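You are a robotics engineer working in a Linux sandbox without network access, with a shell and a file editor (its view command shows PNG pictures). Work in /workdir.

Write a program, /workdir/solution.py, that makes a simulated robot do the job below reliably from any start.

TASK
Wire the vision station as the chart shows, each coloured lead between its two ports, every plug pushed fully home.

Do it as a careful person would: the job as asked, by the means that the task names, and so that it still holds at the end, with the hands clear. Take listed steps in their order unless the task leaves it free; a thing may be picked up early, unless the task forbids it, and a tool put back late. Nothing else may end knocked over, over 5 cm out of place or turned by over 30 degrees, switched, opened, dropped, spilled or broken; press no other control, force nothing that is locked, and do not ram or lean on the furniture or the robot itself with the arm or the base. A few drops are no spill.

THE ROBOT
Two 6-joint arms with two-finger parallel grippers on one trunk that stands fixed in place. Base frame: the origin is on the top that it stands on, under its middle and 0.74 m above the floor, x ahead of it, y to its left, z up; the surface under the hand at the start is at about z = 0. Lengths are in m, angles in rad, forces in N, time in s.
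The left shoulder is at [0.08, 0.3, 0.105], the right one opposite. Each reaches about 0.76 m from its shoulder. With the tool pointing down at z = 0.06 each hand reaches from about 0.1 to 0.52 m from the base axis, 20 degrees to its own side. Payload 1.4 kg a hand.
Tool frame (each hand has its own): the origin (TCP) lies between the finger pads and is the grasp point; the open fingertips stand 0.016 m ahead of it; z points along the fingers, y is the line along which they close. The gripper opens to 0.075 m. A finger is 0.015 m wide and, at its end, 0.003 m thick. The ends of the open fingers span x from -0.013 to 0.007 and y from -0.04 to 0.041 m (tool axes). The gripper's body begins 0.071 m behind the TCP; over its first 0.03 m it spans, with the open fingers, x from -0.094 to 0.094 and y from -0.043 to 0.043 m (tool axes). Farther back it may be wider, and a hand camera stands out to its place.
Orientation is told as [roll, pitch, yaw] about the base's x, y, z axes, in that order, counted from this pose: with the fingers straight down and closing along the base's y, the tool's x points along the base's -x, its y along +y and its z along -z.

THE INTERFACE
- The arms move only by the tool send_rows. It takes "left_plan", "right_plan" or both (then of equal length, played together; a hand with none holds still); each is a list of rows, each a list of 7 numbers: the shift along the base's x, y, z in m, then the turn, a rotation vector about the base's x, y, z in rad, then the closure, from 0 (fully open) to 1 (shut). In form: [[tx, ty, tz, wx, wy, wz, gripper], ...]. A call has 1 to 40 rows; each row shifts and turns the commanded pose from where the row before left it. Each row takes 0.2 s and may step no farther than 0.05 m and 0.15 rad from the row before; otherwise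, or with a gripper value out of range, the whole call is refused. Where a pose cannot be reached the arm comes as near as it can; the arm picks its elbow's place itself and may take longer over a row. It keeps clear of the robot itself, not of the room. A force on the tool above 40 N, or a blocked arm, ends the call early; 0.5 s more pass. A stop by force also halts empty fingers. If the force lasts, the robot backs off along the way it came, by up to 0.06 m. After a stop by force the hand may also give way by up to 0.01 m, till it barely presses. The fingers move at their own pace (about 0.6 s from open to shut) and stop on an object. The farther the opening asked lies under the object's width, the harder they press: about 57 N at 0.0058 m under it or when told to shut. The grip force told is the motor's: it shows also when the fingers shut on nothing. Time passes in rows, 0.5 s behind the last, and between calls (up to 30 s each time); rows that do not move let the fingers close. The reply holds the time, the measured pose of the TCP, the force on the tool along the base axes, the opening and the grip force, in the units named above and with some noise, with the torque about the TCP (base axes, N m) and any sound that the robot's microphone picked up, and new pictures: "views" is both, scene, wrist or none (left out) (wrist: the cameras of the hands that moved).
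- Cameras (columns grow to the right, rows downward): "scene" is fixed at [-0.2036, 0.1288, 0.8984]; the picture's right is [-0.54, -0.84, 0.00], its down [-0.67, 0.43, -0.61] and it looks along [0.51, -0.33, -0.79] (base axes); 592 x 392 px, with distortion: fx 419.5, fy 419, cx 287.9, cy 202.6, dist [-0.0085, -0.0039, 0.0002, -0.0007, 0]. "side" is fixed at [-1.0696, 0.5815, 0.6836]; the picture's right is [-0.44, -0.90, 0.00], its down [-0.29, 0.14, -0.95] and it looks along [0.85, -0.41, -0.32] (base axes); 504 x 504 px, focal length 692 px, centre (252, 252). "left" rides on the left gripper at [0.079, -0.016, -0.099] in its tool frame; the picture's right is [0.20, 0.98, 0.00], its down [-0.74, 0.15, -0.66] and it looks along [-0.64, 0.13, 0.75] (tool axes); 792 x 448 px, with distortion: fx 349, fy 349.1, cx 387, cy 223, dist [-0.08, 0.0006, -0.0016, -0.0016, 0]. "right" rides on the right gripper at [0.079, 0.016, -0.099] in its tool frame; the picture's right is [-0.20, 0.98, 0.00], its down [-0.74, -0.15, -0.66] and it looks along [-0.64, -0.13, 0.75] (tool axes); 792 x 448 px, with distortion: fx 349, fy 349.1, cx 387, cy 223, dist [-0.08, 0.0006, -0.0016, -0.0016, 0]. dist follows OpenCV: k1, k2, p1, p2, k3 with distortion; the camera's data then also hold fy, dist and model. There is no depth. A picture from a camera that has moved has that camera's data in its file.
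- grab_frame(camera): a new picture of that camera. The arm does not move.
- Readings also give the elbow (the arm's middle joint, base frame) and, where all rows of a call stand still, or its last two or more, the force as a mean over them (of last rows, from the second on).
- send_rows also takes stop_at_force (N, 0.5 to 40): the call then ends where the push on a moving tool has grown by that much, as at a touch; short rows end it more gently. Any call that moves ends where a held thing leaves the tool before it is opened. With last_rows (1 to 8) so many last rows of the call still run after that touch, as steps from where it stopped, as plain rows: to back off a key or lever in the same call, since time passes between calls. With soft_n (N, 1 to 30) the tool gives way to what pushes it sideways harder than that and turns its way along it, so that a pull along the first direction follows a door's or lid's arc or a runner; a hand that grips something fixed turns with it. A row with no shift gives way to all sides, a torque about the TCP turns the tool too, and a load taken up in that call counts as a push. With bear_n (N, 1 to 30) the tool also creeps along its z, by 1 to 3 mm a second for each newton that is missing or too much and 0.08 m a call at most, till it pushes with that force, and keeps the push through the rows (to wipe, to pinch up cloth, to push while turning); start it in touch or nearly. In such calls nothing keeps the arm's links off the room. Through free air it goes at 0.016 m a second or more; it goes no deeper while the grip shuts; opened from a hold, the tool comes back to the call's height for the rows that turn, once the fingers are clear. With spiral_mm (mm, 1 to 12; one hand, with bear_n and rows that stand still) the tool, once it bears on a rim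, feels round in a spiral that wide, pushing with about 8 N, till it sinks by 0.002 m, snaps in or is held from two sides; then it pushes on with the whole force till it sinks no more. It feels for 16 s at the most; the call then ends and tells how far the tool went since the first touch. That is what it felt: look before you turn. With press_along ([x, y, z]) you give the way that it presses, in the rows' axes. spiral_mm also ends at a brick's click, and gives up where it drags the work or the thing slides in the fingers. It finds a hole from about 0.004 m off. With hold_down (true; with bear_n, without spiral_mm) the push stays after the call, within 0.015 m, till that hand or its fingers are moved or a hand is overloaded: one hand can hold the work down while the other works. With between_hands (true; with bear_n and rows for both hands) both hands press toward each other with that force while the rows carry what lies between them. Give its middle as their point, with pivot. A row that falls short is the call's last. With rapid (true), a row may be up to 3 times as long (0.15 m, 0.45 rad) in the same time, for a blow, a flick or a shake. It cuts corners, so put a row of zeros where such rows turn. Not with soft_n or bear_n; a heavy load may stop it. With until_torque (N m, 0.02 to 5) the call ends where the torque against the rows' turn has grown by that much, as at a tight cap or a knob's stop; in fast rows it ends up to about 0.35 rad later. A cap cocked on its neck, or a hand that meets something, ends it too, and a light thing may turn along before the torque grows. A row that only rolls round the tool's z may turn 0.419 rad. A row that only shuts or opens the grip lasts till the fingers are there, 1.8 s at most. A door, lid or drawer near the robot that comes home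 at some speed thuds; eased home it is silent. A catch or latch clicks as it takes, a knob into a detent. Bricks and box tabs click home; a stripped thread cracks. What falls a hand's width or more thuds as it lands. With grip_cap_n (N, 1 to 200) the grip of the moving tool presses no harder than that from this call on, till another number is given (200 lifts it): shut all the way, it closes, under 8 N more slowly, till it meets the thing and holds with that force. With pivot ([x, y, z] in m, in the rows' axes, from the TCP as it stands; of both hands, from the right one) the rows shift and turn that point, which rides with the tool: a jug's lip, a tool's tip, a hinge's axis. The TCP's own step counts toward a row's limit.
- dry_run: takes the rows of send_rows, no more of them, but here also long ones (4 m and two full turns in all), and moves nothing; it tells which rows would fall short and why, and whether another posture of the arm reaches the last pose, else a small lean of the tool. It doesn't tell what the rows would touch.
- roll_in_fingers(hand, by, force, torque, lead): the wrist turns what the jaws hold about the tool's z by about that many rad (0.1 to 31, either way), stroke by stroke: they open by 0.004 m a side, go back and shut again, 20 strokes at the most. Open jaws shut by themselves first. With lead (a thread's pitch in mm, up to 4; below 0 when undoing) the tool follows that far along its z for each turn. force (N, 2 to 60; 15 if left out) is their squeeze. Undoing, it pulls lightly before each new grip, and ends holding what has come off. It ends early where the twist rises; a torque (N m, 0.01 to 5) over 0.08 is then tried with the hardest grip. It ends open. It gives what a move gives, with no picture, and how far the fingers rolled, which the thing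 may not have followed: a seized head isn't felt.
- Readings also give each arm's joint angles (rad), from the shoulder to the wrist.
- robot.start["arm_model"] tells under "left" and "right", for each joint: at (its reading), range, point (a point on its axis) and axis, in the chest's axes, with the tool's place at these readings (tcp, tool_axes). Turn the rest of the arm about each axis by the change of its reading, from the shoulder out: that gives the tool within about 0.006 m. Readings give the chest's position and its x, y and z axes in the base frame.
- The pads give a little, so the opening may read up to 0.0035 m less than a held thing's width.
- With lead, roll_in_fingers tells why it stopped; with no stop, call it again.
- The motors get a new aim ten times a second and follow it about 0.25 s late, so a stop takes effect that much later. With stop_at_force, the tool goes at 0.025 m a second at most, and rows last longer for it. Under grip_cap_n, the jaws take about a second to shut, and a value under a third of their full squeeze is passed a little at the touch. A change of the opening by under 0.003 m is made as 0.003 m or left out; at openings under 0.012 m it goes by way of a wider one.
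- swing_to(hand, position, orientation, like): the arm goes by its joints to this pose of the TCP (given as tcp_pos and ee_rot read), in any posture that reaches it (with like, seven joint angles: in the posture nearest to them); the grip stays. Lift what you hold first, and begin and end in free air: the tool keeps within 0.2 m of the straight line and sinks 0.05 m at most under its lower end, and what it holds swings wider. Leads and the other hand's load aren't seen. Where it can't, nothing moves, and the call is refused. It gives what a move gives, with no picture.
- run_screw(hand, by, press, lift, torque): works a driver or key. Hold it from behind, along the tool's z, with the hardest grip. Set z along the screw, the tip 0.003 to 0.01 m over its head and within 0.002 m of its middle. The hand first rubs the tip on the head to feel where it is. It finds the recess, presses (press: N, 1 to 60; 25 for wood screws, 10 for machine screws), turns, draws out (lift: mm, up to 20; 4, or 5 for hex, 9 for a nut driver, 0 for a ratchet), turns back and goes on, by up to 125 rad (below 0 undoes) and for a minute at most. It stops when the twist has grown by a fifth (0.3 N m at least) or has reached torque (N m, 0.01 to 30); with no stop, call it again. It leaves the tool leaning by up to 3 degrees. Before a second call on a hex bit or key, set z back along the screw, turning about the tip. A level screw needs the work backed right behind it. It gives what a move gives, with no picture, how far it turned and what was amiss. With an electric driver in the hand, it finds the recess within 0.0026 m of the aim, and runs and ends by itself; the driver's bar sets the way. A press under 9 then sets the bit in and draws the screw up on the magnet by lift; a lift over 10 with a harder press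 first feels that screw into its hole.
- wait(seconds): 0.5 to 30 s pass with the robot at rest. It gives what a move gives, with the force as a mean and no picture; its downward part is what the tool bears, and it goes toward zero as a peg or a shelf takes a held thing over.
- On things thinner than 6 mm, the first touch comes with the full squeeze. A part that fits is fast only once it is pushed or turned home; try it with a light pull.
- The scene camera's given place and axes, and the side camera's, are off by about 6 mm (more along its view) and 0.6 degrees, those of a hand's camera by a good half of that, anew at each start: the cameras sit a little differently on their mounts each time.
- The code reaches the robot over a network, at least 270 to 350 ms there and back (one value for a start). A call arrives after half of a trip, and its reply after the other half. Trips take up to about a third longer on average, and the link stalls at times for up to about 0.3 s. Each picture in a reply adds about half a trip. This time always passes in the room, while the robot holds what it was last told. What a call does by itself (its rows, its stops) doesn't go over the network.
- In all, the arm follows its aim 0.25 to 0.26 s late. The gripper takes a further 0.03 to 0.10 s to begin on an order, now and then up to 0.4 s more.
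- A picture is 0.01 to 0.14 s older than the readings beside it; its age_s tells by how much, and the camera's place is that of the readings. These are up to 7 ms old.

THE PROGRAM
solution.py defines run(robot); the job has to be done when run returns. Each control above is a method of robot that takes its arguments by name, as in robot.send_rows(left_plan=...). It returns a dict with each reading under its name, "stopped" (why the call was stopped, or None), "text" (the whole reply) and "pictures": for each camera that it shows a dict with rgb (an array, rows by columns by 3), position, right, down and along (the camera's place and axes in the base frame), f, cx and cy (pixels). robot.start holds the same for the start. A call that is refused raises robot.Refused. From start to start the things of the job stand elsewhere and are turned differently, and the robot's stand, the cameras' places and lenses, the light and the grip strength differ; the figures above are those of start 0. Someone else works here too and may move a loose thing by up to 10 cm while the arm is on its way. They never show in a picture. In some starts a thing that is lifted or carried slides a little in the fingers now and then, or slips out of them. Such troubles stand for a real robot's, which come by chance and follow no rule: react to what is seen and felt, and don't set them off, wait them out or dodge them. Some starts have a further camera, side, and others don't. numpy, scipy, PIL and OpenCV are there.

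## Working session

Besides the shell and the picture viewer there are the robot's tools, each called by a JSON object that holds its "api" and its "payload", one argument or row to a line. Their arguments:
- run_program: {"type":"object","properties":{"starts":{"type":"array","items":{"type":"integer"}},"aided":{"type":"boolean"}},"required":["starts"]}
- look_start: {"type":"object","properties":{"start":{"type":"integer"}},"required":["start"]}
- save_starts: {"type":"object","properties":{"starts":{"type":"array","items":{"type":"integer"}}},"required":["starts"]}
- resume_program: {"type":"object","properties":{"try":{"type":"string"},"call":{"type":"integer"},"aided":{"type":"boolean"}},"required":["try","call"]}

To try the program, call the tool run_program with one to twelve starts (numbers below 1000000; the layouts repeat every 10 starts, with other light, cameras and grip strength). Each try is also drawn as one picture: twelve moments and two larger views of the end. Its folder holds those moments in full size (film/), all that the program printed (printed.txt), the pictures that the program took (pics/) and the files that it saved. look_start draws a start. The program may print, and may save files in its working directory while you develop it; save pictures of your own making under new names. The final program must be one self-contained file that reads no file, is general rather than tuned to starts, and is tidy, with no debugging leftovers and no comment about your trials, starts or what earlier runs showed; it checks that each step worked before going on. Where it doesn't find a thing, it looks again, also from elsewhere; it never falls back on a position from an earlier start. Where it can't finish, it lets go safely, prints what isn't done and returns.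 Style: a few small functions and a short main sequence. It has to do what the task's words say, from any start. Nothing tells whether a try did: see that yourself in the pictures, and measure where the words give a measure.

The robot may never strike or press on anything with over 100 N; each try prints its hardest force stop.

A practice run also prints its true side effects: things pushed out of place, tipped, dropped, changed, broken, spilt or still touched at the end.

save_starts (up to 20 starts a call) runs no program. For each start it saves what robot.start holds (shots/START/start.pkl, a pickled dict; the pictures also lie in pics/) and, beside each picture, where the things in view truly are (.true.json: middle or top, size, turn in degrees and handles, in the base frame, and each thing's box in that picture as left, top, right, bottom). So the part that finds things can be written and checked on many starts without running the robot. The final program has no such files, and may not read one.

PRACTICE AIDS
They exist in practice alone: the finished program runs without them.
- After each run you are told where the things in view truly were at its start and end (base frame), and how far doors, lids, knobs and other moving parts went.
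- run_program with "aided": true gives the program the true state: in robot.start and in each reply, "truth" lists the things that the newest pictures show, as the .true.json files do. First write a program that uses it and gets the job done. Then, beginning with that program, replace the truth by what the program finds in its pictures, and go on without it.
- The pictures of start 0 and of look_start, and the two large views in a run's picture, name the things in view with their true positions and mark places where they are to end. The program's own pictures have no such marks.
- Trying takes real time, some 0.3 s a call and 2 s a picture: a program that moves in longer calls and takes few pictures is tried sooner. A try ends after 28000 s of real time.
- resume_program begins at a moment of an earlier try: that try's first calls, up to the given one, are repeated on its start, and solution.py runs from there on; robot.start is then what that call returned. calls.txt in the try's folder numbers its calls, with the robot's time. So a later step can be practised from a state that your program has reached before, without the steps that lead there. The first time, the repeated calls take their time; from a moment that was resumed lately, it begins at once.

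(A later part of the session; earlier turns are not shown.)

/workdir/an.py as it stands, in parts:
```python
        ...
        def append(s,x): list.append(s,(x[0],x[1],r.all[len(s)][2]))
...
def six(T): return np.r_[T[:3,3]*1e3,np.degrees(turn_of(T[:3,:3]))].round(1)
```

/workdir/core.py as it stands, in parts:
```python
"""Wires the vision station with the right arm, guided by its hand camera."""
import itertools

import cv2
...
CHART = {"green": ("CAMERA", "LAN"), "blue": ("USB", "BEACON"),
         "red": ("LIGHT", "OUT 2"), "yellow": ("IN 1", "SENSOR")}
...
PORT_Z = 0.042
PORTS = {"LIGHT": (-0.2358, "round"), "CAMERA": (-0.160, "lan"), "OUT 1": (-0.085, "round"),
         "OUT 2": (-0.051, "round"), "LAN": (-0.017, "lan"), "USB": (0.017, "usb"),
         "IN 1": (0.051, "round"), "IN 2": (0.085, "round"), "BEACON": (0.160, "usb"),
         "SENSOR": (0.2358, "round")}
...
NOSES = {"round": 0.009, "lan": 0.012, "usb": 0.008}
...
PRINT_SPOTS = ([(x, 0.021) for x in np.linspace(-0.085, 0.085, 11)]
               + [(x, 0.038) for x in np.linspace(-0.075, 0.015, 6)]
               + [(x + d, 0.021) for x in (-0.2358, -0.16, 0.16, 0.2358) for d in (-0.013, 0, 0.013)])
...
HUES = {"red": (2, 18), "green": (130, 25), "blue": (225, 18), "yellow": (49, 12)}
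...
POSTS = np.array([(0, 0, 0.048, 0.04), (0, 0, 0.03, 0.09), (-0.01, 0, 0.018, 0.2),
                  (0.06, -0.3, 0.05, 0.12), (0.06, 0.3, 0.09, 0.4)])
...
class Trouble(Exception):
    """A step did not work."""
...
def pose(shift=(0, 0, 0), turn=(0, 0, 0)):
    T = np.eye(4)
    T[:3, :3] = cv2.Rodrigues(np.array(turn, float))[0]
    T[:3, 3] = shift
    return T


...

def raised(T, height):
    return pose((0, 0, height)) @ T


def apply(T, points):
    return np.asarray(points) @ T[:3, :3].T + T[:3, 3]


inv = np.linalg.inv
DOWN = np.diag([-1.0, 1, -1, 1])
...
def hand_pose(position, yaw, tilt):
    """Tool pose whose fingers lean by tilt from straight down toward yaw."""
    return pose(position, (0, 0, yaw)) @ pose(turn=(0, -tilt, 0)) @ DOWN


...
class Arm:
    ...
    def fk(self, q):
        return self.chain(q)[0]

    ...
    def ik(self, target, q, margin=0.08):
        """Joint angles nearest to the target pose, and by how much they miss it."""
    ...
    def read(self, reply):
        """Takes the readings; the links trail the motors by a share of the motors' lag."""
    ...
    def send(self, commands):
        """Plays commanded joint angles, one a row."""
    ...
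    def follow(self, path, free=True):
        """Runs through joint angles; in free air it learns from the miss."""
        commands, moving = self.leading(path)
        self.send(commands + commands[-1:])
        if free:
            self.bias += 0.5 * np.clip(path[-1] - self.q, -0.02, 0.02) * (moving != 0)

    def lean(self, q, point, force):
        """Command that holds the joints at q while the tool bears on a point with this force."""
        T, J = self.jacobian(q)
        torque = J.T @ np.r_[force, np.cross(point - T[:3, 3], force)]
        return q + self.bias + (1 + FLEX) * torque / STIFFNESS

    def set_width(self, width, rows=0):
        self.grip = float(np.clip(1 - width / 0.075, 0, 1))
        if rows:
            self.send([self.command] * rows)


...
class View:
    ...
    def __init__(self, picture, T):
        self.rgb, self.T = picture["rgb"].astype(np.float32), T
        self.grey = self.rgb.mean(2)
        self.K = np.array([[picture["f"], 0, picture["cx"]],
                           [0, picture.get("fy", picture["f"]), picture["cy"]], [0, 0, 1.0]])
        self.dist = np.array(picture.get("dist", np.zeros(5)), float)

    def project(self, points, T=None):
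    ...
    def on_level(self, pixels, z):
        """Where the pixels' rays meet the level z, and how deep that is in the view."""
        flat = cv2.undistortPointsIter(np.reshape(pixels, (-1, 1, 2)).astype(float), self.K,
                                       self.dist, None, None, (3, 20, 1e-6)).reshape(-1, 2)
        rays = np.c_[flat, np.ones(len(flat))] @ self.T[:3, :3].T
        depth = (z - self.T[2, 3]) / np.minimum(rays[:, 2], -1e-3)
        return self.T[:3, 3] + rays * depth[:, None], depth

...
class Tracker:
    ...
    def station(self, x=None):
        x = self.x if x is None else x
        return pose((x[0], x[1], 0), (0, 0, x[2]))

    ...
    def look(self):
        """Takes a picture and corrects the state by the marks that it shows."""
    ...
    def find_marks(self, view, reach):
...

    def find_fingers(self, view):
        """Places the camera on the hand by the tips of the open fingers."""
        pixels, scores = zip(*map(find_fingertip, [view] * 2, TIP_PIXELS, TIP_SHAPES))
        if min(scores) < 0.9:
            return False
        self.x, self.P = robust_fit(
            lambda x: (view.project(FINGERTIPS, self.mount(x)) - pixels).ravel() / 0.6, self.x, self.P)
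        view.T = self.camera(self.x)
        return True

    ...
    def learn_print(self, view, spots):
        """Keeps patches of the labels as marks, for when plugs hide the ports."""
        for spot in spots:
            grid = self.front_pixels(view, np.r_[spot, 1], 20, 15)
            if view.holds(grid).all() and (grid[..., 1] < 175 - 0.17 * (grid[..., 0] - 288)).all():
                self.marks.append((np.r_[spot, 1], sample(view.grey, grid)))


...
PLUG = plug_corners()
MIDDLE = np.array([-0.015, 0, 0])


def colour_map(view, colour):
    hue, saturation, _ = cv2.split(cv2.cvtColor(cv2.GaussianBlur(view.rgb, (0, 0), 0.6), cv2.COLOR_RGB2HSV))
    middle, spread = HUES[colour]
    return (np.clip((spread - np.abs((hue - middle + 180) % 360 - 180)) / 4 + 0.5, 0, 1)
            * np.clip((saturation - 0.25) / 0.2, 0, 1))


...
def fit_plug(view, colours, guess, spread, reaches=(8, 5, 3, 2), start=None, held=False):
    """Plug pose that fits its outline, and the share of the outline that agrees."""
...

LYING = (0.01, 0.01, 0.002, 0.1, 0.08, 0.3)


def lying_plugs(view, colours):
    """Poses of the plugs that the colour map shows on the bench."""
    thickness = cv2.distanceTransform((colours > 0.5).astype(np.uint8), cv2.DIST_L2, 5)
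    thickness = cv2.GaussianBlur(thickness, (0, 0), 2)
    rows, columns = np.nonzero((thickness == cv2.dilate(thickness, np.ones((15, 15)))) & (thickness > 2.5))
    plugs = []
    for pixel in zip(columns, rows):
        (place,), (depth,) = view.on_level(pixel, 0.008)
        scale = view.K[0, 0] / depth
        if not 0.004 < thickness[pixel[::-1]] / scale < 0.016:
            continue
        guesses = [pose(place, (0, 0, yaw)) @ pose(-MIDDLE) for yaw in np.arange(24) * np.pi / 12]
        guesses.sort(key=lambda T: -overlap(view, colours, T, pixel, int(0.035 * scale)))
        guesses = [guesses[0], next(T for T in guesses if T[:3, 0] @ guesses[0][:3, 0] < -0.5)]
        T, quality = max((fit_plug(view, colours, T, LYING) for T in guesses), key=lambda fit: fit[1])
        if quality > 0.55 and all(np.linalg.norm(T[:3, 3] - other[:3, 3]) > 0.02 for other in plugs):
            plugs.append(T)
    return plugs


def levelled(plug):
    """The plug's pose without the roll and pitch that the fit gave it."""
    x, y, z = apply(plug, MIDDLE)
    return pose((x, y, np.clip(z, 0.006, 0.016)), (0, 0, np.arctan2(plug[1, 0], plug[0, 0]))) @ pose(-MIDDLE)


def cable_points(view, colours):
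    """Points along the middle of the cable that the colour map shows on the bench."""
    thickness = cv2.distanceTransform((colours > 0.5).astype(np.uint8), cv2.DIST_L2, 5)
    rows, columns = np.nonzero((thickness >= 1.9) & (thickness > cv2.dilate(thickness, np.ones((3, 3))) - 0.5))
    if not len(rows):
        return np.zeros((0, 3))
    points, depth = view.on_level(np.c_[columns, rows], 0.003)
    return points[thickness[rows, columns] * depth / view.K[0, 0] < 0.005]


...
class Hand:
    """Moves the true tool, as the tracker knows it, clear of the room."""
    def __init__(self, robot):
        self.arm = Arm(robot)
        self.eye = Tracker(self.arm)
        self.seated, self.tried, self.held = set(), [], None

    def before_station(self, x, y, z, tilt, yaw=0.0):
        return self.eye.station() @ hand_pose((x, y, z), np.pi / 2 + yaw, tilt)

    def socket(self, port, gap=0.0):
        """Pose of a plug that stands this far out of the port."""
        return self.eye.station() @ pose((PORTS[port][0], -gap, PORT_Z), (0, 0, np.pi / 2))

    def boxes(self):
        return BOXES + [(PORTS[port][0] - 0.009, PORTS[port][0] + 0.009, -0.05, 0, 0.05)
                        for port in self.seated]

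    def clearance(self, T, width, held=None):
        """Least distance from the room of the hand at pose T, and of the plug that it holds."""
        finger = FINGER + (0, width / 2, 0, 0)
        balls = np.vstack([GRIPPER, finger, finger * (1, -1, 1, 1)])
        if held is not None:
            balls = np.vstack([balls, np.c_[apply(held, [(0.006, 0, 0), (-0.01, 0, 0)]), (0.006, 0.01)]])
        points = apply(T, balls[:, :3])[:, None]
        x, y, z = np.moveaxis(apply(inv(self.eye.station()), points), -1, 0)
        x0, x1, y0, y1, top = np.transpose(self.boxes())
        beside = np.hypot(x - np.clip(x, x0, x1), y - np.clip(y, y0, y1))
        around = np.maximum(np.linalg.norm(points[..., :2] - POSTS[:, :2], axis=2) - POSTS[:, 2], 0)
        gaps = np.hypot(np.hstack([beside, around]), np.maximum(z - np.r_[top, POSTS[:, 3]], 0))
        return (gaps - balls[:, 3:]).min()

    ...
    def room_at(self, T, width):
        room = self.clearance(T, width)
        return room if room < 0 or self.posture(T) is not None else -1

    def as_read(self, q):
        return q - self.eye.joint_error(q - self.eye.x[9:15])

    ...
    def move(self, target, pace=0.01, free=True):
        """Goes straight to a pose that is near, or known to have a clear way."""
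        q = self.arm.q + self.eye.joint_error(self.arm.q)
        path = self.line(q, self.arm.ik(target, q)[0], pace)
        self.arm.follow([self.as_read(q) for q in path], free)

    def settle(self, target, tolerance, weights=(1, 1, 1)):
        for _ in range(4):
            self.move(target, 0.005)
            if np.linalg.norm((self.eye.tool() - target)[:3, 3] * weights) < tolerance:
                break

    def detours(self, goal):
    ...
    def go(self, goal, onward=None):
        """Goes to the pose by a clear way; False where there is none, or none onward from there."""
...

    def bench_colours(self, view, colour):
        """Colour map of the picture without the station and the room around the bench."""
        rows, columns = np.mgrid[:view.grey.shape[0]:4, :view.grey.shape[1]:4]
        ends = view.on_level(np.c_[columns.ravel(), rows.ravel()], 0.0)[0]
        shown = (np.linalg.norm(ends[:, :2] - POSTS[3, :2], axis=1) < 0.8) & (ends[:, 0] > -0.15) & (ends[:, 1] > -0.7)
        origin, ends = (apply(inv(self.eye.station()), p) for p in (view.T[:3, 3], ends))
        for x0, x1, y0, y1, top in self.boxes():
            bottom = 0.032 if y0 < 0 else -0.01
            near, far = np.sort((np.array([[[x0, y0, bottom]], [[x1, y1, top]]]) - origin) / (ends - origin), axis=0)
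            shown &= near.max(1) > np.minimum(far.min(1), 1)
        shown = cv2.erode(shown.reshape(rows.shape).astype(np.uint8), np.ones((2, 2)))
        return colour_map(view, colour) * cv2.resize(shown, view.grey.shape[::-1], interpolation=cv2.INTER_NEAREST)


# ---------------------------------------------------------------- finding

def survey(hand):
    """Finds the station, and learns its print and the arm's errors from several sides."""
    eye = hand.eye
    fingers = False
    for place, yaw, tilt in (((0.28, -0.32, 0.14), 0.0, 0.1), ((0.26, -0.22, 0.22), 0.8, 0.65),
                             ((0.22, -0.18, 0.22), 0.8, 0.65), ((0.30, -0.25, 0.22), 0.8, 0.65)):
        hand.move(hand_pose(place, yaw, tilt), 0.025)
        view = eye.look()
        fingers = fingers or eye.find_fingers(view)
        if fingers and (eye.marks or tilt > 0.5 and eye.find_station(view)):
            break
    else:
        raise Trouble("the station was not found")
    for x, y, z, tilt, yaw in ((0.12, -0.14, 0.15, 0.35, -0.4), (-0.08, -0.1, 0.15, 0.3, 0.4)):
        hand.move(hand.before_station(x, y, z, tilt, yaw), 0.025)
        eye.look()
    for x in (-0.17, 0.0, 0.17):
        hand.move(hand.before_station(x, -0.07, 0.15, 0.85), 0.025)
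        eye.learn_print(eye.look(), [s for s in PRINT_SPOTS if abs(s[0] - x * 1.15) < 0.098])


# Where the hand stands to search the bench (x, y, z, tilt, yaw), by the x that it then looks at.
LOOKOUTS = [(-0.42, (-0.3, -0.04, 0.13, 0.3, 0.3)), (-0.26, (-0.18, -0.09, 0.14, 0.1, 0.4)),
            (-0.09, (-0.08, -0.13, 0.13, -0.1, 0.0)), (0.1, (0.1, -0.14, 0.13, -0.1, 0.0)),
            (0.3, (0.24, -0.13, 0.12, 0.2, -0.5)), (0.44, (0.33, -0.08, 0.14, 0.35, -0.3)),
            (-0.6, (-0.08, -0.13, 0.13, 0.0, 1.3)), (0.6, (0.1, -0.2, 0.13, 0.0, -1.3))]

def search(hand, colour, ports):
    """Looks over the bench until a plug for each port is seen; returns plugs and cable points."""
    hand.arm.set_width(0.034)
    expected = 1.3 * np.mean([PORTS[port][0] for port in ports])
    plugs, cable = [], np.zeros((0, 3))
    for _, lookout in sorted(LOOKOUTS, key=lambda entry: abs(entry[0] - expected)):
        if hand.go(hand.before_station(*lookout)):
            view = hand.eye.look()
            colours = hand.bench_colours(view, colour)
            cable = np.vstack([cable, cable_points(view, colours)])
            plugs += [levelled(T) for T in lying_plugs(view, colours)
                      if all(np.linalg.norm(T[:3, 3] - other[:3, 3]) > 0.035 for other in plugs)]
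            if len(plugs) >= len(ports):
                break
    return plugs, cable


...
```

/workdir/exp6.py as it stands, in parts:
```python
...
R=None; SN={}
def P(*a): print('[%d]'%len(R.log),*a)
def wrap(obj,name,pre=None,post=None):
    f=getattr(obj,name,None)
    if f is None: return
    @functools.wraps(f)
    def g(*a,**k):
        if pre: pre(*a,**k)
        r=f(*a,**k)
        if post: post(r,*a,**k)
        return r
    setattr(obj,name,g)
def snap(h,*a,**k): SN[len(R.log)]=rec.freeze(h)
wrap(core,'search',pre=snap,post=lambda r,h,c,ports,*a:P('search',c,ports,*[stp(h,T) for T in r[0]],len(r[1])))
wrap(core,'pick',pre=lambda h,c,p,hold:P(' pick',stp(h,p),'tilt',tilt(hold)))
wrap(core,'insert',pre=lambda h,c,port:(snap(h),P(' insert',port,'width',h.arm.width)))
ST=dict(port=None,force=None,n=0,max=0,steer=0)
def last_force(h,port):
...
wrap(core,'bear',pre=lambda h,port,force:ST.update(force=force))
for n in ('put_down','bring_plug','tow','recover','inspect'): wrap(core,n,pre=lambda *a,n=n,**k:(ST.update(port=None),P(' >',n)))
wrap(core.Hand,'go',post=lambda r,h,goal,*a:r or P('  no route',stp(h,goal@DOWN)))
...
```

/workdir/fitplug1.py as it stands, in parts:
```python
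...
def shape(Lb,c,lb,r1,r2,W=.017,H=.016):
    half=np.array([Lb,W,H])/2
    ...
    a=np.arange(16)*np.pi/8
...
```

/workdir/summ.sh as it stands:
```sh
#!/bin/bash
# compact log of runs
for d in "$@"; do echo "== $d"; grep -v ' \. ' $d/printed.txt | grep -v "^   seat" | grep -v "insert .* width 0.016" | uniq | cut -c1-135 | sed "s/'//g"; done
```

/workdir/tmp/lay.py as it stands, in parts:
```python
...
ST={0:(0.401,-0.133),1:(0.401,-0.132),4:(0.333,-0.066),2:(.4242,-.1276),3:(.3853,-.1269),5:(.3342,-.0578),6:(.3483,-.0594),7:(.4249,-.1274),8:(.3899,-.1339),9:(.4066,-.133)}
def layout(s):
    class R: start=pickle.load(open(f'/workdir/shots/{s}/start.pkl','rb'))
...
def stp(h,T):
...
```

```bash
cd /workdir && python3 - <<'EOF'
s=open('core.py').read()
def rep(a,b,n=1):
    global s
    assert s.count(a)==n,(s.count(a),a)
    s=s.replace(a,b)
rep('import itertools\n','import contextlib\nimport itertools\n')
rep('''def raised(T, height):
    return pose((0, 0, height)) @ T
''','''def raised(T, height):
    """The tool pose lifted within the plane of its fingers."""
    return pose(height * ((0, 0, 1) - T[2, 1] * T[:3, 1])) @ T


def distance(A, B):
    return np.linalg.norm(A[:3, 3] - B[:3, 3])
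''')
rep('''        self.send(commands + commands[-1:])
        if free:''','''        self.send(commands + commands[-1:])
        if distance(self.fk(path[-1]), self.fk(self.q)) > 0.018:
            self.send([self.q + self.bias] * 2)
            raise Trouble("the hand was held back")
        if free:''')
rep('''        self.grey = self.rgb.mean(2)
''','''        self.grey = self.rgb.mean(2)
        self.hue, self.saturation, _ = cv2.split(
            cv2.cvtColor(cv2.GaussianBlur(self.rgb, (0, 0), 0.6), cv2.COLOR_RGB2HSV))
''')
rep('''    hue, saturation, _ = cv2.split(cv2.cvtColor(cv2.GaussianBlur(view.rgb, (0, 0), 0.6), cv2.COLOR_RGB2HSV))
    middle, spread = HUES[colour]
    return (np.clip((spread - np.abs((hue - middle + 180) % 360 - 180)) / 4 + 0.5, 0, 1)
            * np.clip((saturation - 0.25) / 0.2, 0, 1))
''','''    middle, spread = HUES[colour]
    return (np.clip((spread - np.abs((view.hue - middle + 180) % 360 - 180)) / 4 + 0.5, 0, 1)
            * np.clip((view.saturation - 0.25) / 0.2, 0, 1))
''')
rep('''    def find_fingers(self, view):''','''    def sees_mouth(self, view, port):
        return any(tuple(spot) == (PORTS[port][0], 0, 0) for spot in self.find_marks(view, 0.003)[0])

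    def find_fingers(self, view):''')
rep('''all(np.linalg.norm(T[:3, 3] - other[:3, 3]) > 0.02 for other in plugs)''','''all(distance(T, other) > 0.02 for other in plugs)''')
rep('''        self.seated, self.tried, self.held = set(), [], None
''','''        self.seated, self.tried, self.held = set(), [], None
        self.loose, self.rolls = np.zeros((0, 3)), dict.fromkeys(PORTS, 0.0)

    def open_ports(self, colour):
        return [port for port in CHART[colour] if port not in self.seated]
''')
rep('''        return self.eye.station() @ pose((PORTS[port][0], -gap, PORT_Z), (0, 0, np.pi / 2))
''','''        return (self.eye.station() @ pose((PORTS[port][0], -gap, PORT_Z), (0, 0, np.pi / 2))
                @ pose(turn=(self.rolls[port], 0, 0)))
''')
rep('''        around = np.maximum(np.linalg.norm(points[..., :2] - POSTS[:, :2], axis=2) - POSTS[:, 2], 0)
        gaps = np.hypot(np.hstack([beside, around]), np.maximum(z - np.r_[top, POSTS[:, 3]], 0))
''','''        posts = np.vstack([POSTS] + [(x, y, 0.012, 0.016) for x, y, _ in self.loose])
        around = np.maximum(np.linalg.norm(points[..., :2] - posts[:, :2], axis=2) - posts[:, 2], 0)
        gaps = np.hypot(np.hstack([beside, around]), np.maximum(z - np.r_[top, posts[:, 3]], 0))
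''')
rep('''    def settle(self, target, tolerance, weights=(1, 1, 1)):
        for _ in range(4):
            self.move(target, 0.005)
            if np.linalg.norm((self.eye.tool() - target)[:3, 3] * weights) < tolerance:
                break
''','''    def settle(self, target):
        for _ in range(3):
            self.move(target, 0.006)
            if distance(self.eye.tool(), target) < 0.0025:
                break
''')
i=s.index('    def bench_colours(self'); j=s.index('# ---------------------------------------------------------------- finding')
s=s[:i]+'''    def bench(self, view):
        """Mask of the picture without the station and the room around the bench."""
        rows, columns = np.mgrid[:view.grey.shape[0]:4, :view.grey.shape[1]:4]
        ends = view.on_level(np.c_[columns.ravel(), rows.ravel()], 0.0)[0]
        shown = (np.linalg.norm(ends[:, :2] - POSTS[3, :2], axis=1) < 0.8) & (ends[:, 0] > -0.15) & (ends[:, 1] > -0.7)
        origin, ends = (apply(inv(self.eye.station()), p) for p in (view.T[:3, 3], ends))
        for x0, x1, y0, y1, top in self.boxes():
            bottom = 0.032 if y0 < 0 else -0.01
            near, far = np.sort((np.array([[[x0, y0, bottom]], [[x1, y1, top]]]) - origin) / (ends - origin), axis=0)
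            shown &= near.max(1) > np.minimum(far.min(1), 1)
        shown = cv2.erode(shown.reshape(rows.shape).astype(np.uint8), np.ones((2, 2)))
        return cv2.resize(shown, view.grey.shape[::-1], interpolation=cv2.INTER_NEAREST)

    def colours(self, view, colour):
        """Colour map without the amber sensor, whose hue lies just under that of the yellow lead."""
        corners = [(PORTS["SENSOR"][0] + x, 0, z) for x in (-0.034, 0.034) for z in (0, 0.08)]
        front = np.zeros(view.grey.shape, np.uint8)
        pixels = view.project(apply(self.eye.station(), corners)).astype(np.int32)
        cv2.fillConvexPoly(front, cv2.convexHull(pixels), 1)
        amber = view.hue[(front > 0) & (view.saturation > 0.4) & (np.abs(view.hue - 43) < 17)]
        if colour != "yellow" or len(amber) < 2000:
            return colour_map(view, colour)
        above = np.clip((view.hue - np.percentile(amber, 35) - 3) / 2 + 0.5, 0, 1)
        return colour_map(view, colour) * np.where(front, above, 1)


'''+s[j:]
i=s.index('def search(hand')
s=s[:i]+'''def search(hand, colour):
    """Looks over the bench for the lead's plugs and its cable, and notes the other leads' plugs."""
    hand.arm.set_width(SHUT)
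    ports = hand.open_ports(colour)
    expected = 1.3 * np.mean([PORTS[port][0] for port in ports])
    plugs, cable = {other: [] for other in CHART if hand.open_ports(other)}, np.zeros((0, 3))
    for k, (_, lookout) in enumerate(sorted(LOOKOUTS, key=lambda entry: abs(entry[0] - expected))):
        if hand.go(hand.before_station(*lookout)):
            view = hand.eye.look()
            bench = hand.bench(view)
            cable = np.vstack([cable, cable_points(view, bench * colour_map(view, colour))])
            for other, found in plugs.items():
                found += [levelled(T) for T in lying_plugs(view, bench * colour_map(view, other))
                          if all(distance(T, known) > 0.035 for known in found)]
        if len(plugs[colour]) >= (len(ports) if k < 3 else 1):
            break
    own = plugs.pop(colour)
    hand.loose = np.reshape([apply(T, [(-0.008, 0, 0), (-0.024, 0, 0)]) for T in sum(plugs.values(), [])], (-1, 3))
    return own, cable


def find_again(hand, colour, plug):
    """The pose of a lying plug, as seen from just above it."""
    view = hand.eye.look()
    colours = hand.bench(view) * colour_map(view, colour)
    guesses = [plug] + [levelled(T) for T in lying_plugs(view, colours)
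                        if distance(T, plug) < 0.02 and T[:3, 0] @ plug[:3, 0] > 0.93]
    T, quality = max((fit_plug(view, colours, guess, LYING) for guess in guesses), key=lambda fit: fit[1])
    return levelled(T) if quality > 0.45 else None


def see_held(hand, colour):
    """Measures how the plug sits in the fingers."""
    view = hand.eye.look()
    if hand.arm.width < 0.012:
        raise Trouble("the plug slipped out")
    tool, colours = hand.eye.tool(), hand.colours(view, colour)
    guess = tool @ squared(hand.held)
    T, quality = fit_plug(view, colours, guess, HELD, held=True)
    if quality < 0.75:
        starts = [(dx, 0, dz, 0, turn, 0) for dx in (-0.004, 0.004) for dz in (-0.004, 0.004) for turn in (-0.25, 0.25)]
        T, quality = max([(T, quality)] + [fit_plug(view, colours, guess, HELD, start=start, held=True)
                                           for start in starts], key=lambda fit: fit[1])
    if quality > 0.62:
        hand.held = inv(tool) @ T
    return quality > 0.62


def gap_at(hand, colour, port):
    """How far the plug is seen to stand out of its port: inf where that is empty, None if neither shows."""
    hand.arm.set_width(0.05)
    gaps = []
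    for aside, yaw in ((0, 0), (-0.04, -0.8), (0.04, 0.8)):
        if min(gaps, default=1) > HOME and hand.go(hand.before_station(PORTS[port][0] + aside, -0.055, 0.11, 0.35, yaw)):
            view = hand.eye.look()
            colours = hand.colours(view, colour)
            T, quality = max((fit_plug(view, colours, hand.socket(port, gap), SEATED) for gap in (0, 0.006)),
                             key=lambda fit: fit[1])
            if quality > 0.6:
                gaps.append(-(inv(hand.socket(port)) @ T)[0, 3])
            elif hand.eye.sees_mouth(view, port):
                return np.inf
    return min(gaps, default=None)


# ---------------------------------------------------------------- handling

SHUT, OPENING, HOVER, TILT, STANDOFF, HOME = 0.002, 0.032, 0.055, 0.65, 0.005, 0.003


def grasp(tilt, back=0.022, turn=0.0):
    """Tool pose in the plug's frame; without a turn the hand leans back over the cable."""
    return hand_pose((-back, 0, 0.01), turn, tilt)


def room_to_pick(hand, T):
    return min(hand.room_at(T, OPENING), hand.room_at(raised(T, HOVER), OPENING))


def room_to_insert(hand, port, hold):
    gaps = 0, NOSES[PORTS[port][1]] + STANDOFF
    return min(hand.room_at(hand.socket(port, gap) @ hold, 0.022) for gap in gaps)


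def grips_for(hand, port):
    """Cost, tilt and place of the grasps with which a plug can be pushed into the port."""
    for tilt, back in itertools.product(np.arange(0.35, 0.81, 0.05), (0.022, 0.026)):
        room = room_to_insert(hand, port, grasp(tilt, back))
        if room > 0.0015:
            yield 0.1 * abs(tilt - TILT) + 3 * back + 15 * max(0.007 - room, 0), tilt, back


def choose_roll(hand, port):
    """Rolls the seat of a round plug where the hand has more room so."""
    costs = {}
    for hand.rolls[port] in (0, 0.25, -0.25, 0.5, -0.5):
        costs[hand.rolls[port]] = min(grips_for(hand, port), default=[1])[0] + 0.05 * abs(hand.rolls[port])
    hand.rolls[port] = min(costs, key=costs.get)


def tries_at(hand, T):
    return sum(distance(T, other) < 0.025 for other in hand.tried)


def part_cables(hand, target):
    """Lowers the shut fingers to just over the target and opens them, which pushes hanging cables aside."""
    hand.settle(raised(target, 0.022))
    hand.arm.set_width(OPENING, rows=3)


def close_on(hand, target, thinnest=0.013, thickest=0.0185):
    hand.move(raised(target, 0.01), 0.005)
    hand.move(target, 0.004, free=False)
    if hand.eye.tool()[2, 3] > target[2, 3] + 0.011:
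        raise Trouble("something is in the way")
    hand.arm.set_width(0, rows=5)
    if not thinnest < hand.arm.width < thickest:
        raise Trouble("the fingers did not close on it")


def release(hand, width=OPENING):
    hand.arm.set_width(width, rows=3)
    hand.held = None
    hand.move(raised(hand.eye.tool(), HOVER))


def pick(hand, colour, plug, hold):
    """From above the plug: finds it again, takes it and lifts it."""
    hand.tried.append(plug @ hold)
    plug = find_again(hand, colour, plug)
    if plug is None:
        raise Trouble("the plug is no longer where it was")
    part_cables(hand, plug @ hold)
    closer = find_again(hand, colour, plug)
    hand.tried[-1] = target = (plug if closer is None else closer) @ hold
    close_on(hand, target)
    hand.held = squared(inv(hold))
    hand.move(raised(target, HOVER))


def lay_down(hand, T):
    if hand.go(raised(T, HOVER)):
        hand.move(raised(T, 0.002), free=False)
    release(hand)


def plug_place(hand, port):
    """Where the held plug stands, seen from its seat: inward, sideways, up."""
    return (inv(hand.socket(port)) @ hand.eye.tool() @ hand.held)[:3, 3]


def aim(hand, colour, port):
    """Brings the nose up against the port's mouth."""
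    nose = NOSES[PORTS[port][1]]
    for gap in (STANDOFF, 0.004, 0.003):
        hand.move(hand.socket(port, nose + gap) @ inv(hand.held), 0.005)
        see_held(hand, colour)
        if room_to_insert(hand, port, inv(hand.held)) < -0.001:
            raise Trouble("the plug has slid in the fingers")
        if gap < STANDOFF and np.hypot(*plug_place(hand, port)[1:]) < 0.001:
            break
    hand.move(hand.socket(port, nose - 0.003) @ inv(hand.held), 0.003, free=False)


def bear(hand, port, force):
    """Leans on the held plug with a force (inward, sideways, up); False if the arm calls a stop."""
    arm = hand.arm
    target = hand.socket(port, -plug_place(hand, port)[0] - 0.0005 * min(force[0], 4))
    q = hand.as_read(arm.ik(target @ inv(hand.held), arm.q)[0])
    command = arm.lean(q, apply(target, (0.008, 0, 0)), target[:3, :3] @ force)
    with contextlib.suppress(Trouble):
        arm.send([(arm.command + command) / 2, command])
        return True
    return False


def push(hand, colour, port):
    """Steers the nose off the rim under a light touch, then pushes ever harder till the plug is home."""
    force, hand.arm.heard = np.array([2.0, 0, 0]), ""
    for _ in range(24):
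        bearing = bear(hand, port, force)
        see_held(hand, colour)
        depth, *miss = plug_place(hand, port)
        off = np.hypot(*np.divide(miss, (0.001, 0.0006)))
        home = "snap" in hand.arm.heard or force[0] >= 20 and depth > -0.0007
        if home or not bearing or force[0] > 31 or off > 8:
            break
        entered = depth > 0.0025 - NOSES[PORTS[port][1]]
        if off < 1 or off < 2.5 and (entered or np.hypot(*force[1:]) > 4):
            last_shove = np.abs(hand.arm.command - hand.arm.q).max() > 0.44
            force = force * (1, 0.5, 0.5) + (7 if last_shove else 3, 0, 0)
        else:
            force = np.r_[min(force[0] + 1, 4), force[1:] - 0.7 * np.divide(miss, np.hypot(*miss))]
    bear(hand, port, np.zeros(3))
    see_held(hand, colour)
    depth, *miss = plug_place(hand, port)
    return np.hypot(*miss) < 0.003 and depth > (-0.004 if home else -0.002)


def insert(hand, colour, port):
    """Carries the held plug to its port, pushes it home and lets go."""
    see_held(hand, colour)
    for aside in (0, -0.05, 0.05):
        stage = hand.socket(port, 0.03) @ pose((0, aside, 0.03))
        if hand.go(stage @ inv(hand.held)) and see_held(hand, colour):
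            break
    standoff = NOSES[PORTS[port][1]] + STANDOFF
    if not hand.go(hand.socket(port, standoff) @ inv(hand.held)):
        raise Trouble("there is no way to the port")
    for _ in range(3):
        aim(hand, colour, port)
        if push(hand, colour, port):
            hand.seated.add(port)
            hand.tried.clear()
            release(hand, 0.026)
            return
    hand.move(hand.socket(port, standoff) @ inv(hand.held))
    raise Trouble("the plug does not go in")


def press_again(hand, colour, port, gap):
    """Takes hold of a plug that stands out of its port and pushes it home."""
    hand.arm.set_width(SHUT)
    for _, tilt, back in sorted(grips_for(hand, port))[:3]:
        T = hand.socket(port, gap) @ grasp(tilt, back)
        if hand.go(raised(T, HOVER), T):
            hand.eye.look()
            part_cables(hand, T)
            hand.eye.look()
            close_on(hand, hand.socket(port, gap) @ grasp(tilt, back))
            hand.held = inv(grasp(tilt, back))
            hand.tried.clear()
            see_held(hand, colour)
            if push(hand, colour, port):
                hand.seated.add(port)
            return release(hand, 0.026)


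# ---------------------------------------------------------------- the job

def port_for(plug, cable, ports):
    """Of the open ports, the one that leaves the lead untwisted."""
    cable_on_left = len(cable) and apply(inv(plug), cable)[:, 1].mean() > 0
    return ports[-1 if cable_on_left else 0]


def covers_a_plug(hand, port):
    """Whether a plug in this port would hang over one that still lies on the bench."""
    x, y, _ = apply(inv(hand.eye.station()), hand.loose).T
    return np.any((np.abs(x - PORTS[port][0]) < 0.042) & (y > -0.06))


def under_a_lead(hand, T):
    x, y, _ = apply(inv(hand.eye.station()), T[:3, 3])
    return y > -0.16 and any(PORTS[left][0] - 0.03 < x < PORTS[right][0] + 0.03
                             for left, right in CHART.values() if {left, right} <= hand.seated)


def connect(hand, colour, ends):
    """Plugs in one end, if any lies so that it can be taken straight to its port."""
    options = []
    for plug, port in ends:
        x, y, _ = apply(inv(hand.eye.station()), plug[:3, 3])
        for (cost, tilt, back), turn in itertools.product(grips_for(hand, port), (0, 0.3, -0.3)):
            hold = grasp(tilt, back, turn)
            room, tries = room_to_pick(hand, plug @ hold), tries_at(hand, plug @ hold)
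            cost += 15 * max(0.006 - room, 0) + 0.15 * abs(turn) + 0.1 * tries + abs(x) / 2 - min(y, 0)
            if room > 0.0015 and tries < 2:
                options.append((cost, plug, port, hold))
    for _, plug, port, hold in sorted(options, key=lambda option: option[0])[:10]:
        if hand.go(raised(plug @ hold, HOVER), plug @ hold):
            pick(hand, colour, plug, hold)
            insert(hand, colour, port)
            return True
    return False


def rests(hand, colour, plug, port):
    """Places before the lead's ports, best first, from which the plug can be taken straight to its port."""
    _, tilt, back = min(grips_for(hand, port), default=(0, TILT, 0.022))
    places = [hand.eye.station() @ pose((x, y, 0.009), (0, 0, np.pi / 2 + yaw))
              for x in np.linspace(*(PORTS[end][0] for end in CHART[colour]), 5)
              for y in (-0.04, -0.08, -0.12) for yaw in np.linspace(-1.5, 1.5, 7)]
    return sorted((T for T in places if distance(T, plug) > 0.04 and room_to_pick(hand, T @ grasp(tilt, back)) > 0.006),
                  key=lambda T: distance(T, plug) - 0.05 * T[:3, 0] @ (plug + hand.socket(port))[:3, 0]
                  + 0.15 * under_a_lead(hand, T))


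def bring_plug(hand, colour, ends):
    """Moves a plug that lies awkwardly to a better place, with any grasp."""
    for (plug, port), turn in itertools.product(ends, (0, np.pi)):
        holds = [grasp(tilt, 0.01 if turn else 0.022, turn) for tilt in (0.3, 0.6, 0.1, 0.9, -0.2)]
        holds = [hold for hold in holds if tries_at(hand, plug @ hold) < 3 and room_to_pick(hand, plug @ hold) > 0.002]
        places = rests(hand, colour, plug, port) if holds else []
        for hold in holds:
            rest = next((T for T in places if room_to_pick(hand, T @ hold) > 0.006), None)
            if rest is not None and hand.go(raised(plug @ hold, HOVER), plug @ hold):
                pick(hand, colour, plug, hold)
                lay_down(hand, rest @ hold)
                return True
    return False


def tow_strokes(hand, colour, plugs, cable):
    """Tool poses that grip the cable and draw it a little toward the open bench before its ports."""
    outer = max((PORTS[port][0] for port in CHART[colour]), key=abs)
    goal = apply(hand.eye.station(), (0.8 * outer, -0.2, 0.003))
    fixed = [hand.socket(port) for port in CHART[colour] if port in hand.seated]
    for point in sorted(cable[::12], key=lambda point: np.linalg.norm(point - goal)):
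        around = cable[np.linalg.norm(cable - point, axis=1) < 0.012]
        if len(around) < 8 or any(distance(T @ pose(MIDDLE), pose(point)) < 0.045 for T in plugs):
            continue
        along = np.linalg.svd(around - around.mean(0))[2][0]
        stroke = pose(0.08 * (goal - point) / (np.linalg.norm(goal - point) + 1e-6))
        for turn, tilt in itertools.product(np.add.outer((0, 0.6, -0.6), (0, np.pi)).ravel(), (0.3, 0.6)):
            start = hand_pose((*around.mean(0)[:2], 0.016), np.arctan2(along[1], along[0]) + turn, tilt)
            slack = all(0.15 < distance(start, T) > distance(stroke @ start, T) - 0.03 for T in fixed)
            if slack and not tries_at(hand, start) and all(room_to_pick(hand, T) > 0.006 for T in (start, stroke @ start)):
                yield start, stroke @ start
                break


def tow(hand, colour, plugs, cable):
    """Draws a lead whose plugs cannot be taken out into the open by its cable."""
    for start, end in itertools.islice(tow_strokes(hand, colour, plugs, cable), 12):
        if hand.go(raised(start, HOVER), raised(end, 0.012)):
            hand.tried.append(start)
            part_cables(hand, start)
            close_on(hand, start, 0.001, 0.008)
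            for T in (start, end):
                hand.move(raised(T, 0.012))
            release(hand)
            return True
    return False


def advance(hand, colour, patient):
    """Does the next thing for this lead, and tells if there was any; if patient, it covers no other plug."""
    plugs, cable = search(hand, colour)
    ports = hand.open_ports(colour)
    ready = [port for port in ports if not (patient and covers_a_plug(hand, port))]
    ends = [(plug, port) for plug in plugs if (port := port_for(plug, cable, ports)) in ready]
    if not ready or plugs and not ends:
        return False
    return connect(hand, colour, ends) or bring_plug(hand, colour, ends) or tow(hand, colour, plugs, cable)


def check(hand, colour, port):
    """Looks whether the port holds its plug, and presses one that may not be home."""
    gap = gap_at(hand, colour, port)
    if gap is None:
        gap = HOME if port in hand.seated else np.inf
    hand.seated.discard(port)
    if gap < HOME:
        hand.seated.add(port)
    elif gap < 0.015:
        press_again(hand, colour, port, gap)


def attempt(step, hand, *arguments):
    """Runs a step; where that fails, lays a held plug back, frees the hand and returns None."""
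    failures = Trouble, hand.arm.robot.Refused
    try:
        return step(hand, *arguments)
    except failures as trouble:
        print(f"{step.__name__} {' '.join(map(str, arguments[:1]))}: {trouble}")
    with contextlib.suppress(*failures):
        if hand.held is not None and hand.arm.width > 0.012 and hand.tried:
            hand.move(raised(hand.eye.tool(), 0.025))
            return lay_down(hand, hand.tried[-1])
    with contextlib.suppress(*failures):
        release(hand, max(0.026, hand.arm.width))


def wire(hand, colour, patient):
    for _ in range(8):
        outcome = hand.open_ports(colour) and attempt(advance, hand, colour, patient)
        if outcome is None:
            for port in hand.open_ports(colour):
                attempt(check, hand, colour, port)
        elif not outcome:
            return


def park(hand):
    hand.arm.set_width(OPENING)
    hand.go(hand.before_station(0, -0.12, 0.15, 0.3))


def run(robot):
    hand = Hand(robot)
    ends = sorted(((colour, port) for colour in CHART for port in CHART[colour]), key=lambda end: PORTS[end[1]])
    if attempt(survey, hand):
        for _, port in ends:
            if PORTS[port][1] == "round":
                choose_roll(hand, port)
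        for colour in CHART:
            wire(hand, colour, patient=True)
        for _ in range(3):
            for colour in CHART:
                wire(hand, colour, patient=False)
            for colour, port in ends:
                attempt(check, hand, colour, port)
            if len(hand.seated) == len(ends):
                break
        attempt(park, hand)
    undone = [f"{colour} lead to {port}" for colour, port in ends if port not in hand.seated]
    print("Not done: " + ", ".join(undone) if undone else "All four leads are plugged in.")
'''
rep('''        eye.learn_print(eye.look(), [s for s in PRINT_SPOTS if abs(s[0] - x * 1.15) < 0.098])
''','''        eye.learn_print(eye.look(), [s for s in PRINT_SPOTS if abs(s[0] - x * 1.15) < 0.098])
    return True
''')
rep('''LYING = (0.01, 0.01, 0.002, 0.1, 0.08, 0.3)


''','')
rep('''MIDDLE = np.array([-0.015, 0, 0])
''','''MIDDLE = np.array([-0.015, 0, 0])
# How far a plug's shift and turn may differ from the guess: on the bench, in the fingers, in a port.
LYING = (0.01, 0.01, 0.002, 0.1, 0.08, 0.3)
HELD = (0.003, 0.001, 0.003, 0.012, 0.14, 0.012)
SEATED = (0.004, 0.0005, 0.0005, 0.1, 0.015, 0.01)
''')
rep('''def cable_points(view''','''def squared(held):
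    """A plug's pose in the tool frame as the flat pads make it: in the middle and parallel to them."""
    x, _, z = apply(held, MIDDLE)
    pitch = np.arctan2(-held[2, 0], held[0, 0])
    return pose((x, 0, z), (0, pitch, 0)) @ pose(-MIDDLE, (np.pi * (held[1, 1] < 0), 0, 0))


def cable_points(view''')
rep('(0.44, (0.33, -0.08, 0.14, 0.35, -0.3))','(0.44, (0.3, -0.1, 0.13, 0.5, -0.6))')
open('core.py','w').write(s)

s=open('exp6.py').read()
i=s.index("def P(*a)")
s=s[:i]+'''LOG=[]
def P(*a): LOG.append('[%d] '%len(R.log)+' '.join(map(str,a)))
core.print=lambda *a:(P('!!',*a),FINAL.append(' '.join(map(str,a))))
FINAL=[]
'''+s[s.index('def wrap('):s.index("wrap(core,'search'")]+'''wrap(core,'advance',pre=snap)
wrap(core,'check',pre=snap)
wrap(core,'search',post=lambda r,h,c:P('search',c,h.open_ports(c),*[stp(h,T) for T in r[0]],len(r[1]),'others',len(h.loose)//2))
wrap(core,'pick',pre=lambda h,c,p,hold:P(' pick',stp(h,p),'tilt',tilt(hold),'back %.0f turn %.1f'%(-hold[0,3]*1e3,np.arctan2(-hold[0,1],hold[1,1]))))
wrap(core,'insert',pre=lambda h,c,port:(snap(h),P(' insert',port,'width',h.arm.width)))
wrap(core,'choose_roll',post=lambda r,h,port:h.rolls[port] and P('roll',port,h.rolls[port]))
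wrap(core,'gap_at',post=lambda r,h,c,port:P('gap',port,r if r is None else round(r*1e3,1)))
wrap(core,'close_on',pre=lambda h,T,*a:a and P('  cable grip',stp(h,T@DOWN)))
wrap(core,'lay_down',pre=lambda h,T:P('  lay down',stp(h,T@DOWN)))
'''+s[s.index("ST=dict("):s.index("for n in ('put_down'")]+'''for n in ('bring_plug','tow','press_again'): wrap(core,n,pre=lambda *a,n=n,**k:P(' >',n))
wrap(core,'attempt',post=lambda *a,**k:ST.update(port=None))
wrap(core.Arm,'read',pre=lambda a,reply:R and reply.get('heard','snap')!='snap' and P('  HEARD',reply['heard']))
wrap(core.Hand,'go',post=lambda r,h,goal,*a:r or P('  no route',stp(h,goal@DOWN)))
wrap(core.Arm,'can_follow',post=lambda r,arm,*a:r or P('  . dry run refuses',R.log[-1][2]['text'][28:130]))
def run(robot,main=None):
    global R; R=robot; t=time.process_time(); live=isinstance(robot,rec.Rec); LOG.clear(); FINAL.clear()
    if live: shutil.copy('/workdir/core.py','core_used.py')
    try: (main or core.run)(robot)
    finally:
        if live: pickle.dump(SN,open('snaps.pkl','wb')); open('log.txt','w').write('\\n'.join(LOG)+'\\n')
    print(FINAL[-1:],'troubles',len(FINAL)-1,'cpu',round(time.process_time()-t))
'''
open('exp6.py','w').write(s)
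open('summ.sh','w').write('''#!/bin/bash
# compact log of runs
for d in "$@"; do echo "== $d"; grep -v ' \\. ' $d/log.txt | grep -v "insert .* width 0.01[56]" | sed "s/'//g" | awk '/\\] gap /{g=g" "$3($4~/^[12]$/?$4" "$5:" "$4)";";next} g{print "   gaps:"g;g=""} {print}' | uniq | cut -c1-125; done
''')
EOF
cat > tmp/a20.py <<'EOF'
from lay import *
import time
for s in (4,5,6,0,2):
    h,P=layout(s); t=time.time()
    for p in ('LIGHT','OUT 2','IN 1','SENSOR'): choose_roll(h,p)
    print(s,{k:v for k,v in h.rolls.items() if v},[(p,np.round(min(grips_for(h,p)),3),len(list(grips_for(h,p)))) for p in ('LIGHT','BEACON','SENSOR')],round(time.time()-t,1))
    for l in LOOKOUTS: print(int(h.room_at(h.before_station(*l[1]),0.002)>0),end=' ')
    print()
for k in '23':
    V=pickle.load(open(f'insp_{k}.pkl','rb'))
    for v in V[-3:]:
        v.hue,v.saturation,_=cv2.split(cv2.cvtColor(cv2.GaussianBlur(v.rgb,(0,0),0.6),cv2.COLOR_RGB2HSV))
        h.eye.x=v.x; h.rolls['SENSOR']=0
        for gap in (0,0.006):
            T,q=fit_plug(v,h.colours(v,'yellow'),h.socket('SENSOR',gap),SEATED); print(k,round(q,2),six(inv(h.socket('SENSOR'))@T))
EOF
cd tmp && python3 a20.py
```

```text
4 {'LIGHT': 0.5} [('LIGHT', array([0.069, 0.65 , 0.022]), 7), ('BEACON', array([0.076, 0.75 , 0.022]), 7), ('SENSOR', array([0.066, 0.65 , 0.022]), 18)] 0.8
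1 1 1 1 1 1 1 1 
5 {'LIGHT': 0.5} [('LIGHT', array([0.074, 0.65 , 0.022]), 6), ('BEACON', array([0.076, 0.75 , 0.022]), 7), ('SENSOR', array([0.066, 0.65 , 0.022]), 18)] 0.8
1 1 1 1 1 1 1 1 
6 {'LIGHT': 0.25} [('LIGHT', array([0.066, 0.65 , 0.022]), 16), ('BEACON', array([0.076, 0.75 , 0.022]), 7), ('SENSOR', array([0.066, 0.65 , 0.022]), 18)] 0.9
1 1 1 1 1 1 1 1 
0 {} [('LIGHT', array([0.066, 0.65 , 0.022]), 16), ('BEACON', array([0.076, 0.75 , 0.022]), 7), ('SENSOR', array([0.066, 0.65 , 0.022]), 18)] 1.1
1 1 1 1 1 1 1 1 
2 {} [('LIGHT', array([0.066, 0.65 , 0.022]), 16), ('BEACON', array([0.076, 0.75 , 0.022]), 7), ('SENSOR', array([0.066, 0.65 , 0.022]), 18)] 1.2
1 1 1 0 1 1 1 1 
2 0.94 [ 1.3 -0.6 -1.   1.   1.5  0.8]
2 0.93 [ 1.2 -0.6 -1.   1.4  1.5  0.8]
2 0.58 [-0.5 -1.1  0.5  9.2  0.6 -0.2]
2 0.58 [-0.6 -1.1  0.5  9.5  0.6 -0.2]
2 1.0 [ 0.4 -0.5  0.  -1.7  1.5  0.4]
2 1.0 [ 0.4 -0.5  0.1 -1.6  1.5  0.4]
3 0.67 [-0.  -0.8 -0.1  5.7  0.5 -0.5]
3 0.67 [-0.1 -0.8  0.   6.   0.5 -0.5]
3 0.94 [-0.2  0.1  0.6  0.7 -0.6 -0.1]
3 0.95 [-0.2  0.1  0.6  0.6 -0.5 -0.1]
3 0.89 [ 0.4 -0.2 -0.1 -1.   1.1 -0.7]
3 0.89 [ 0.4 -0.2 -0.1 -1.   1.1 -0.7]
```

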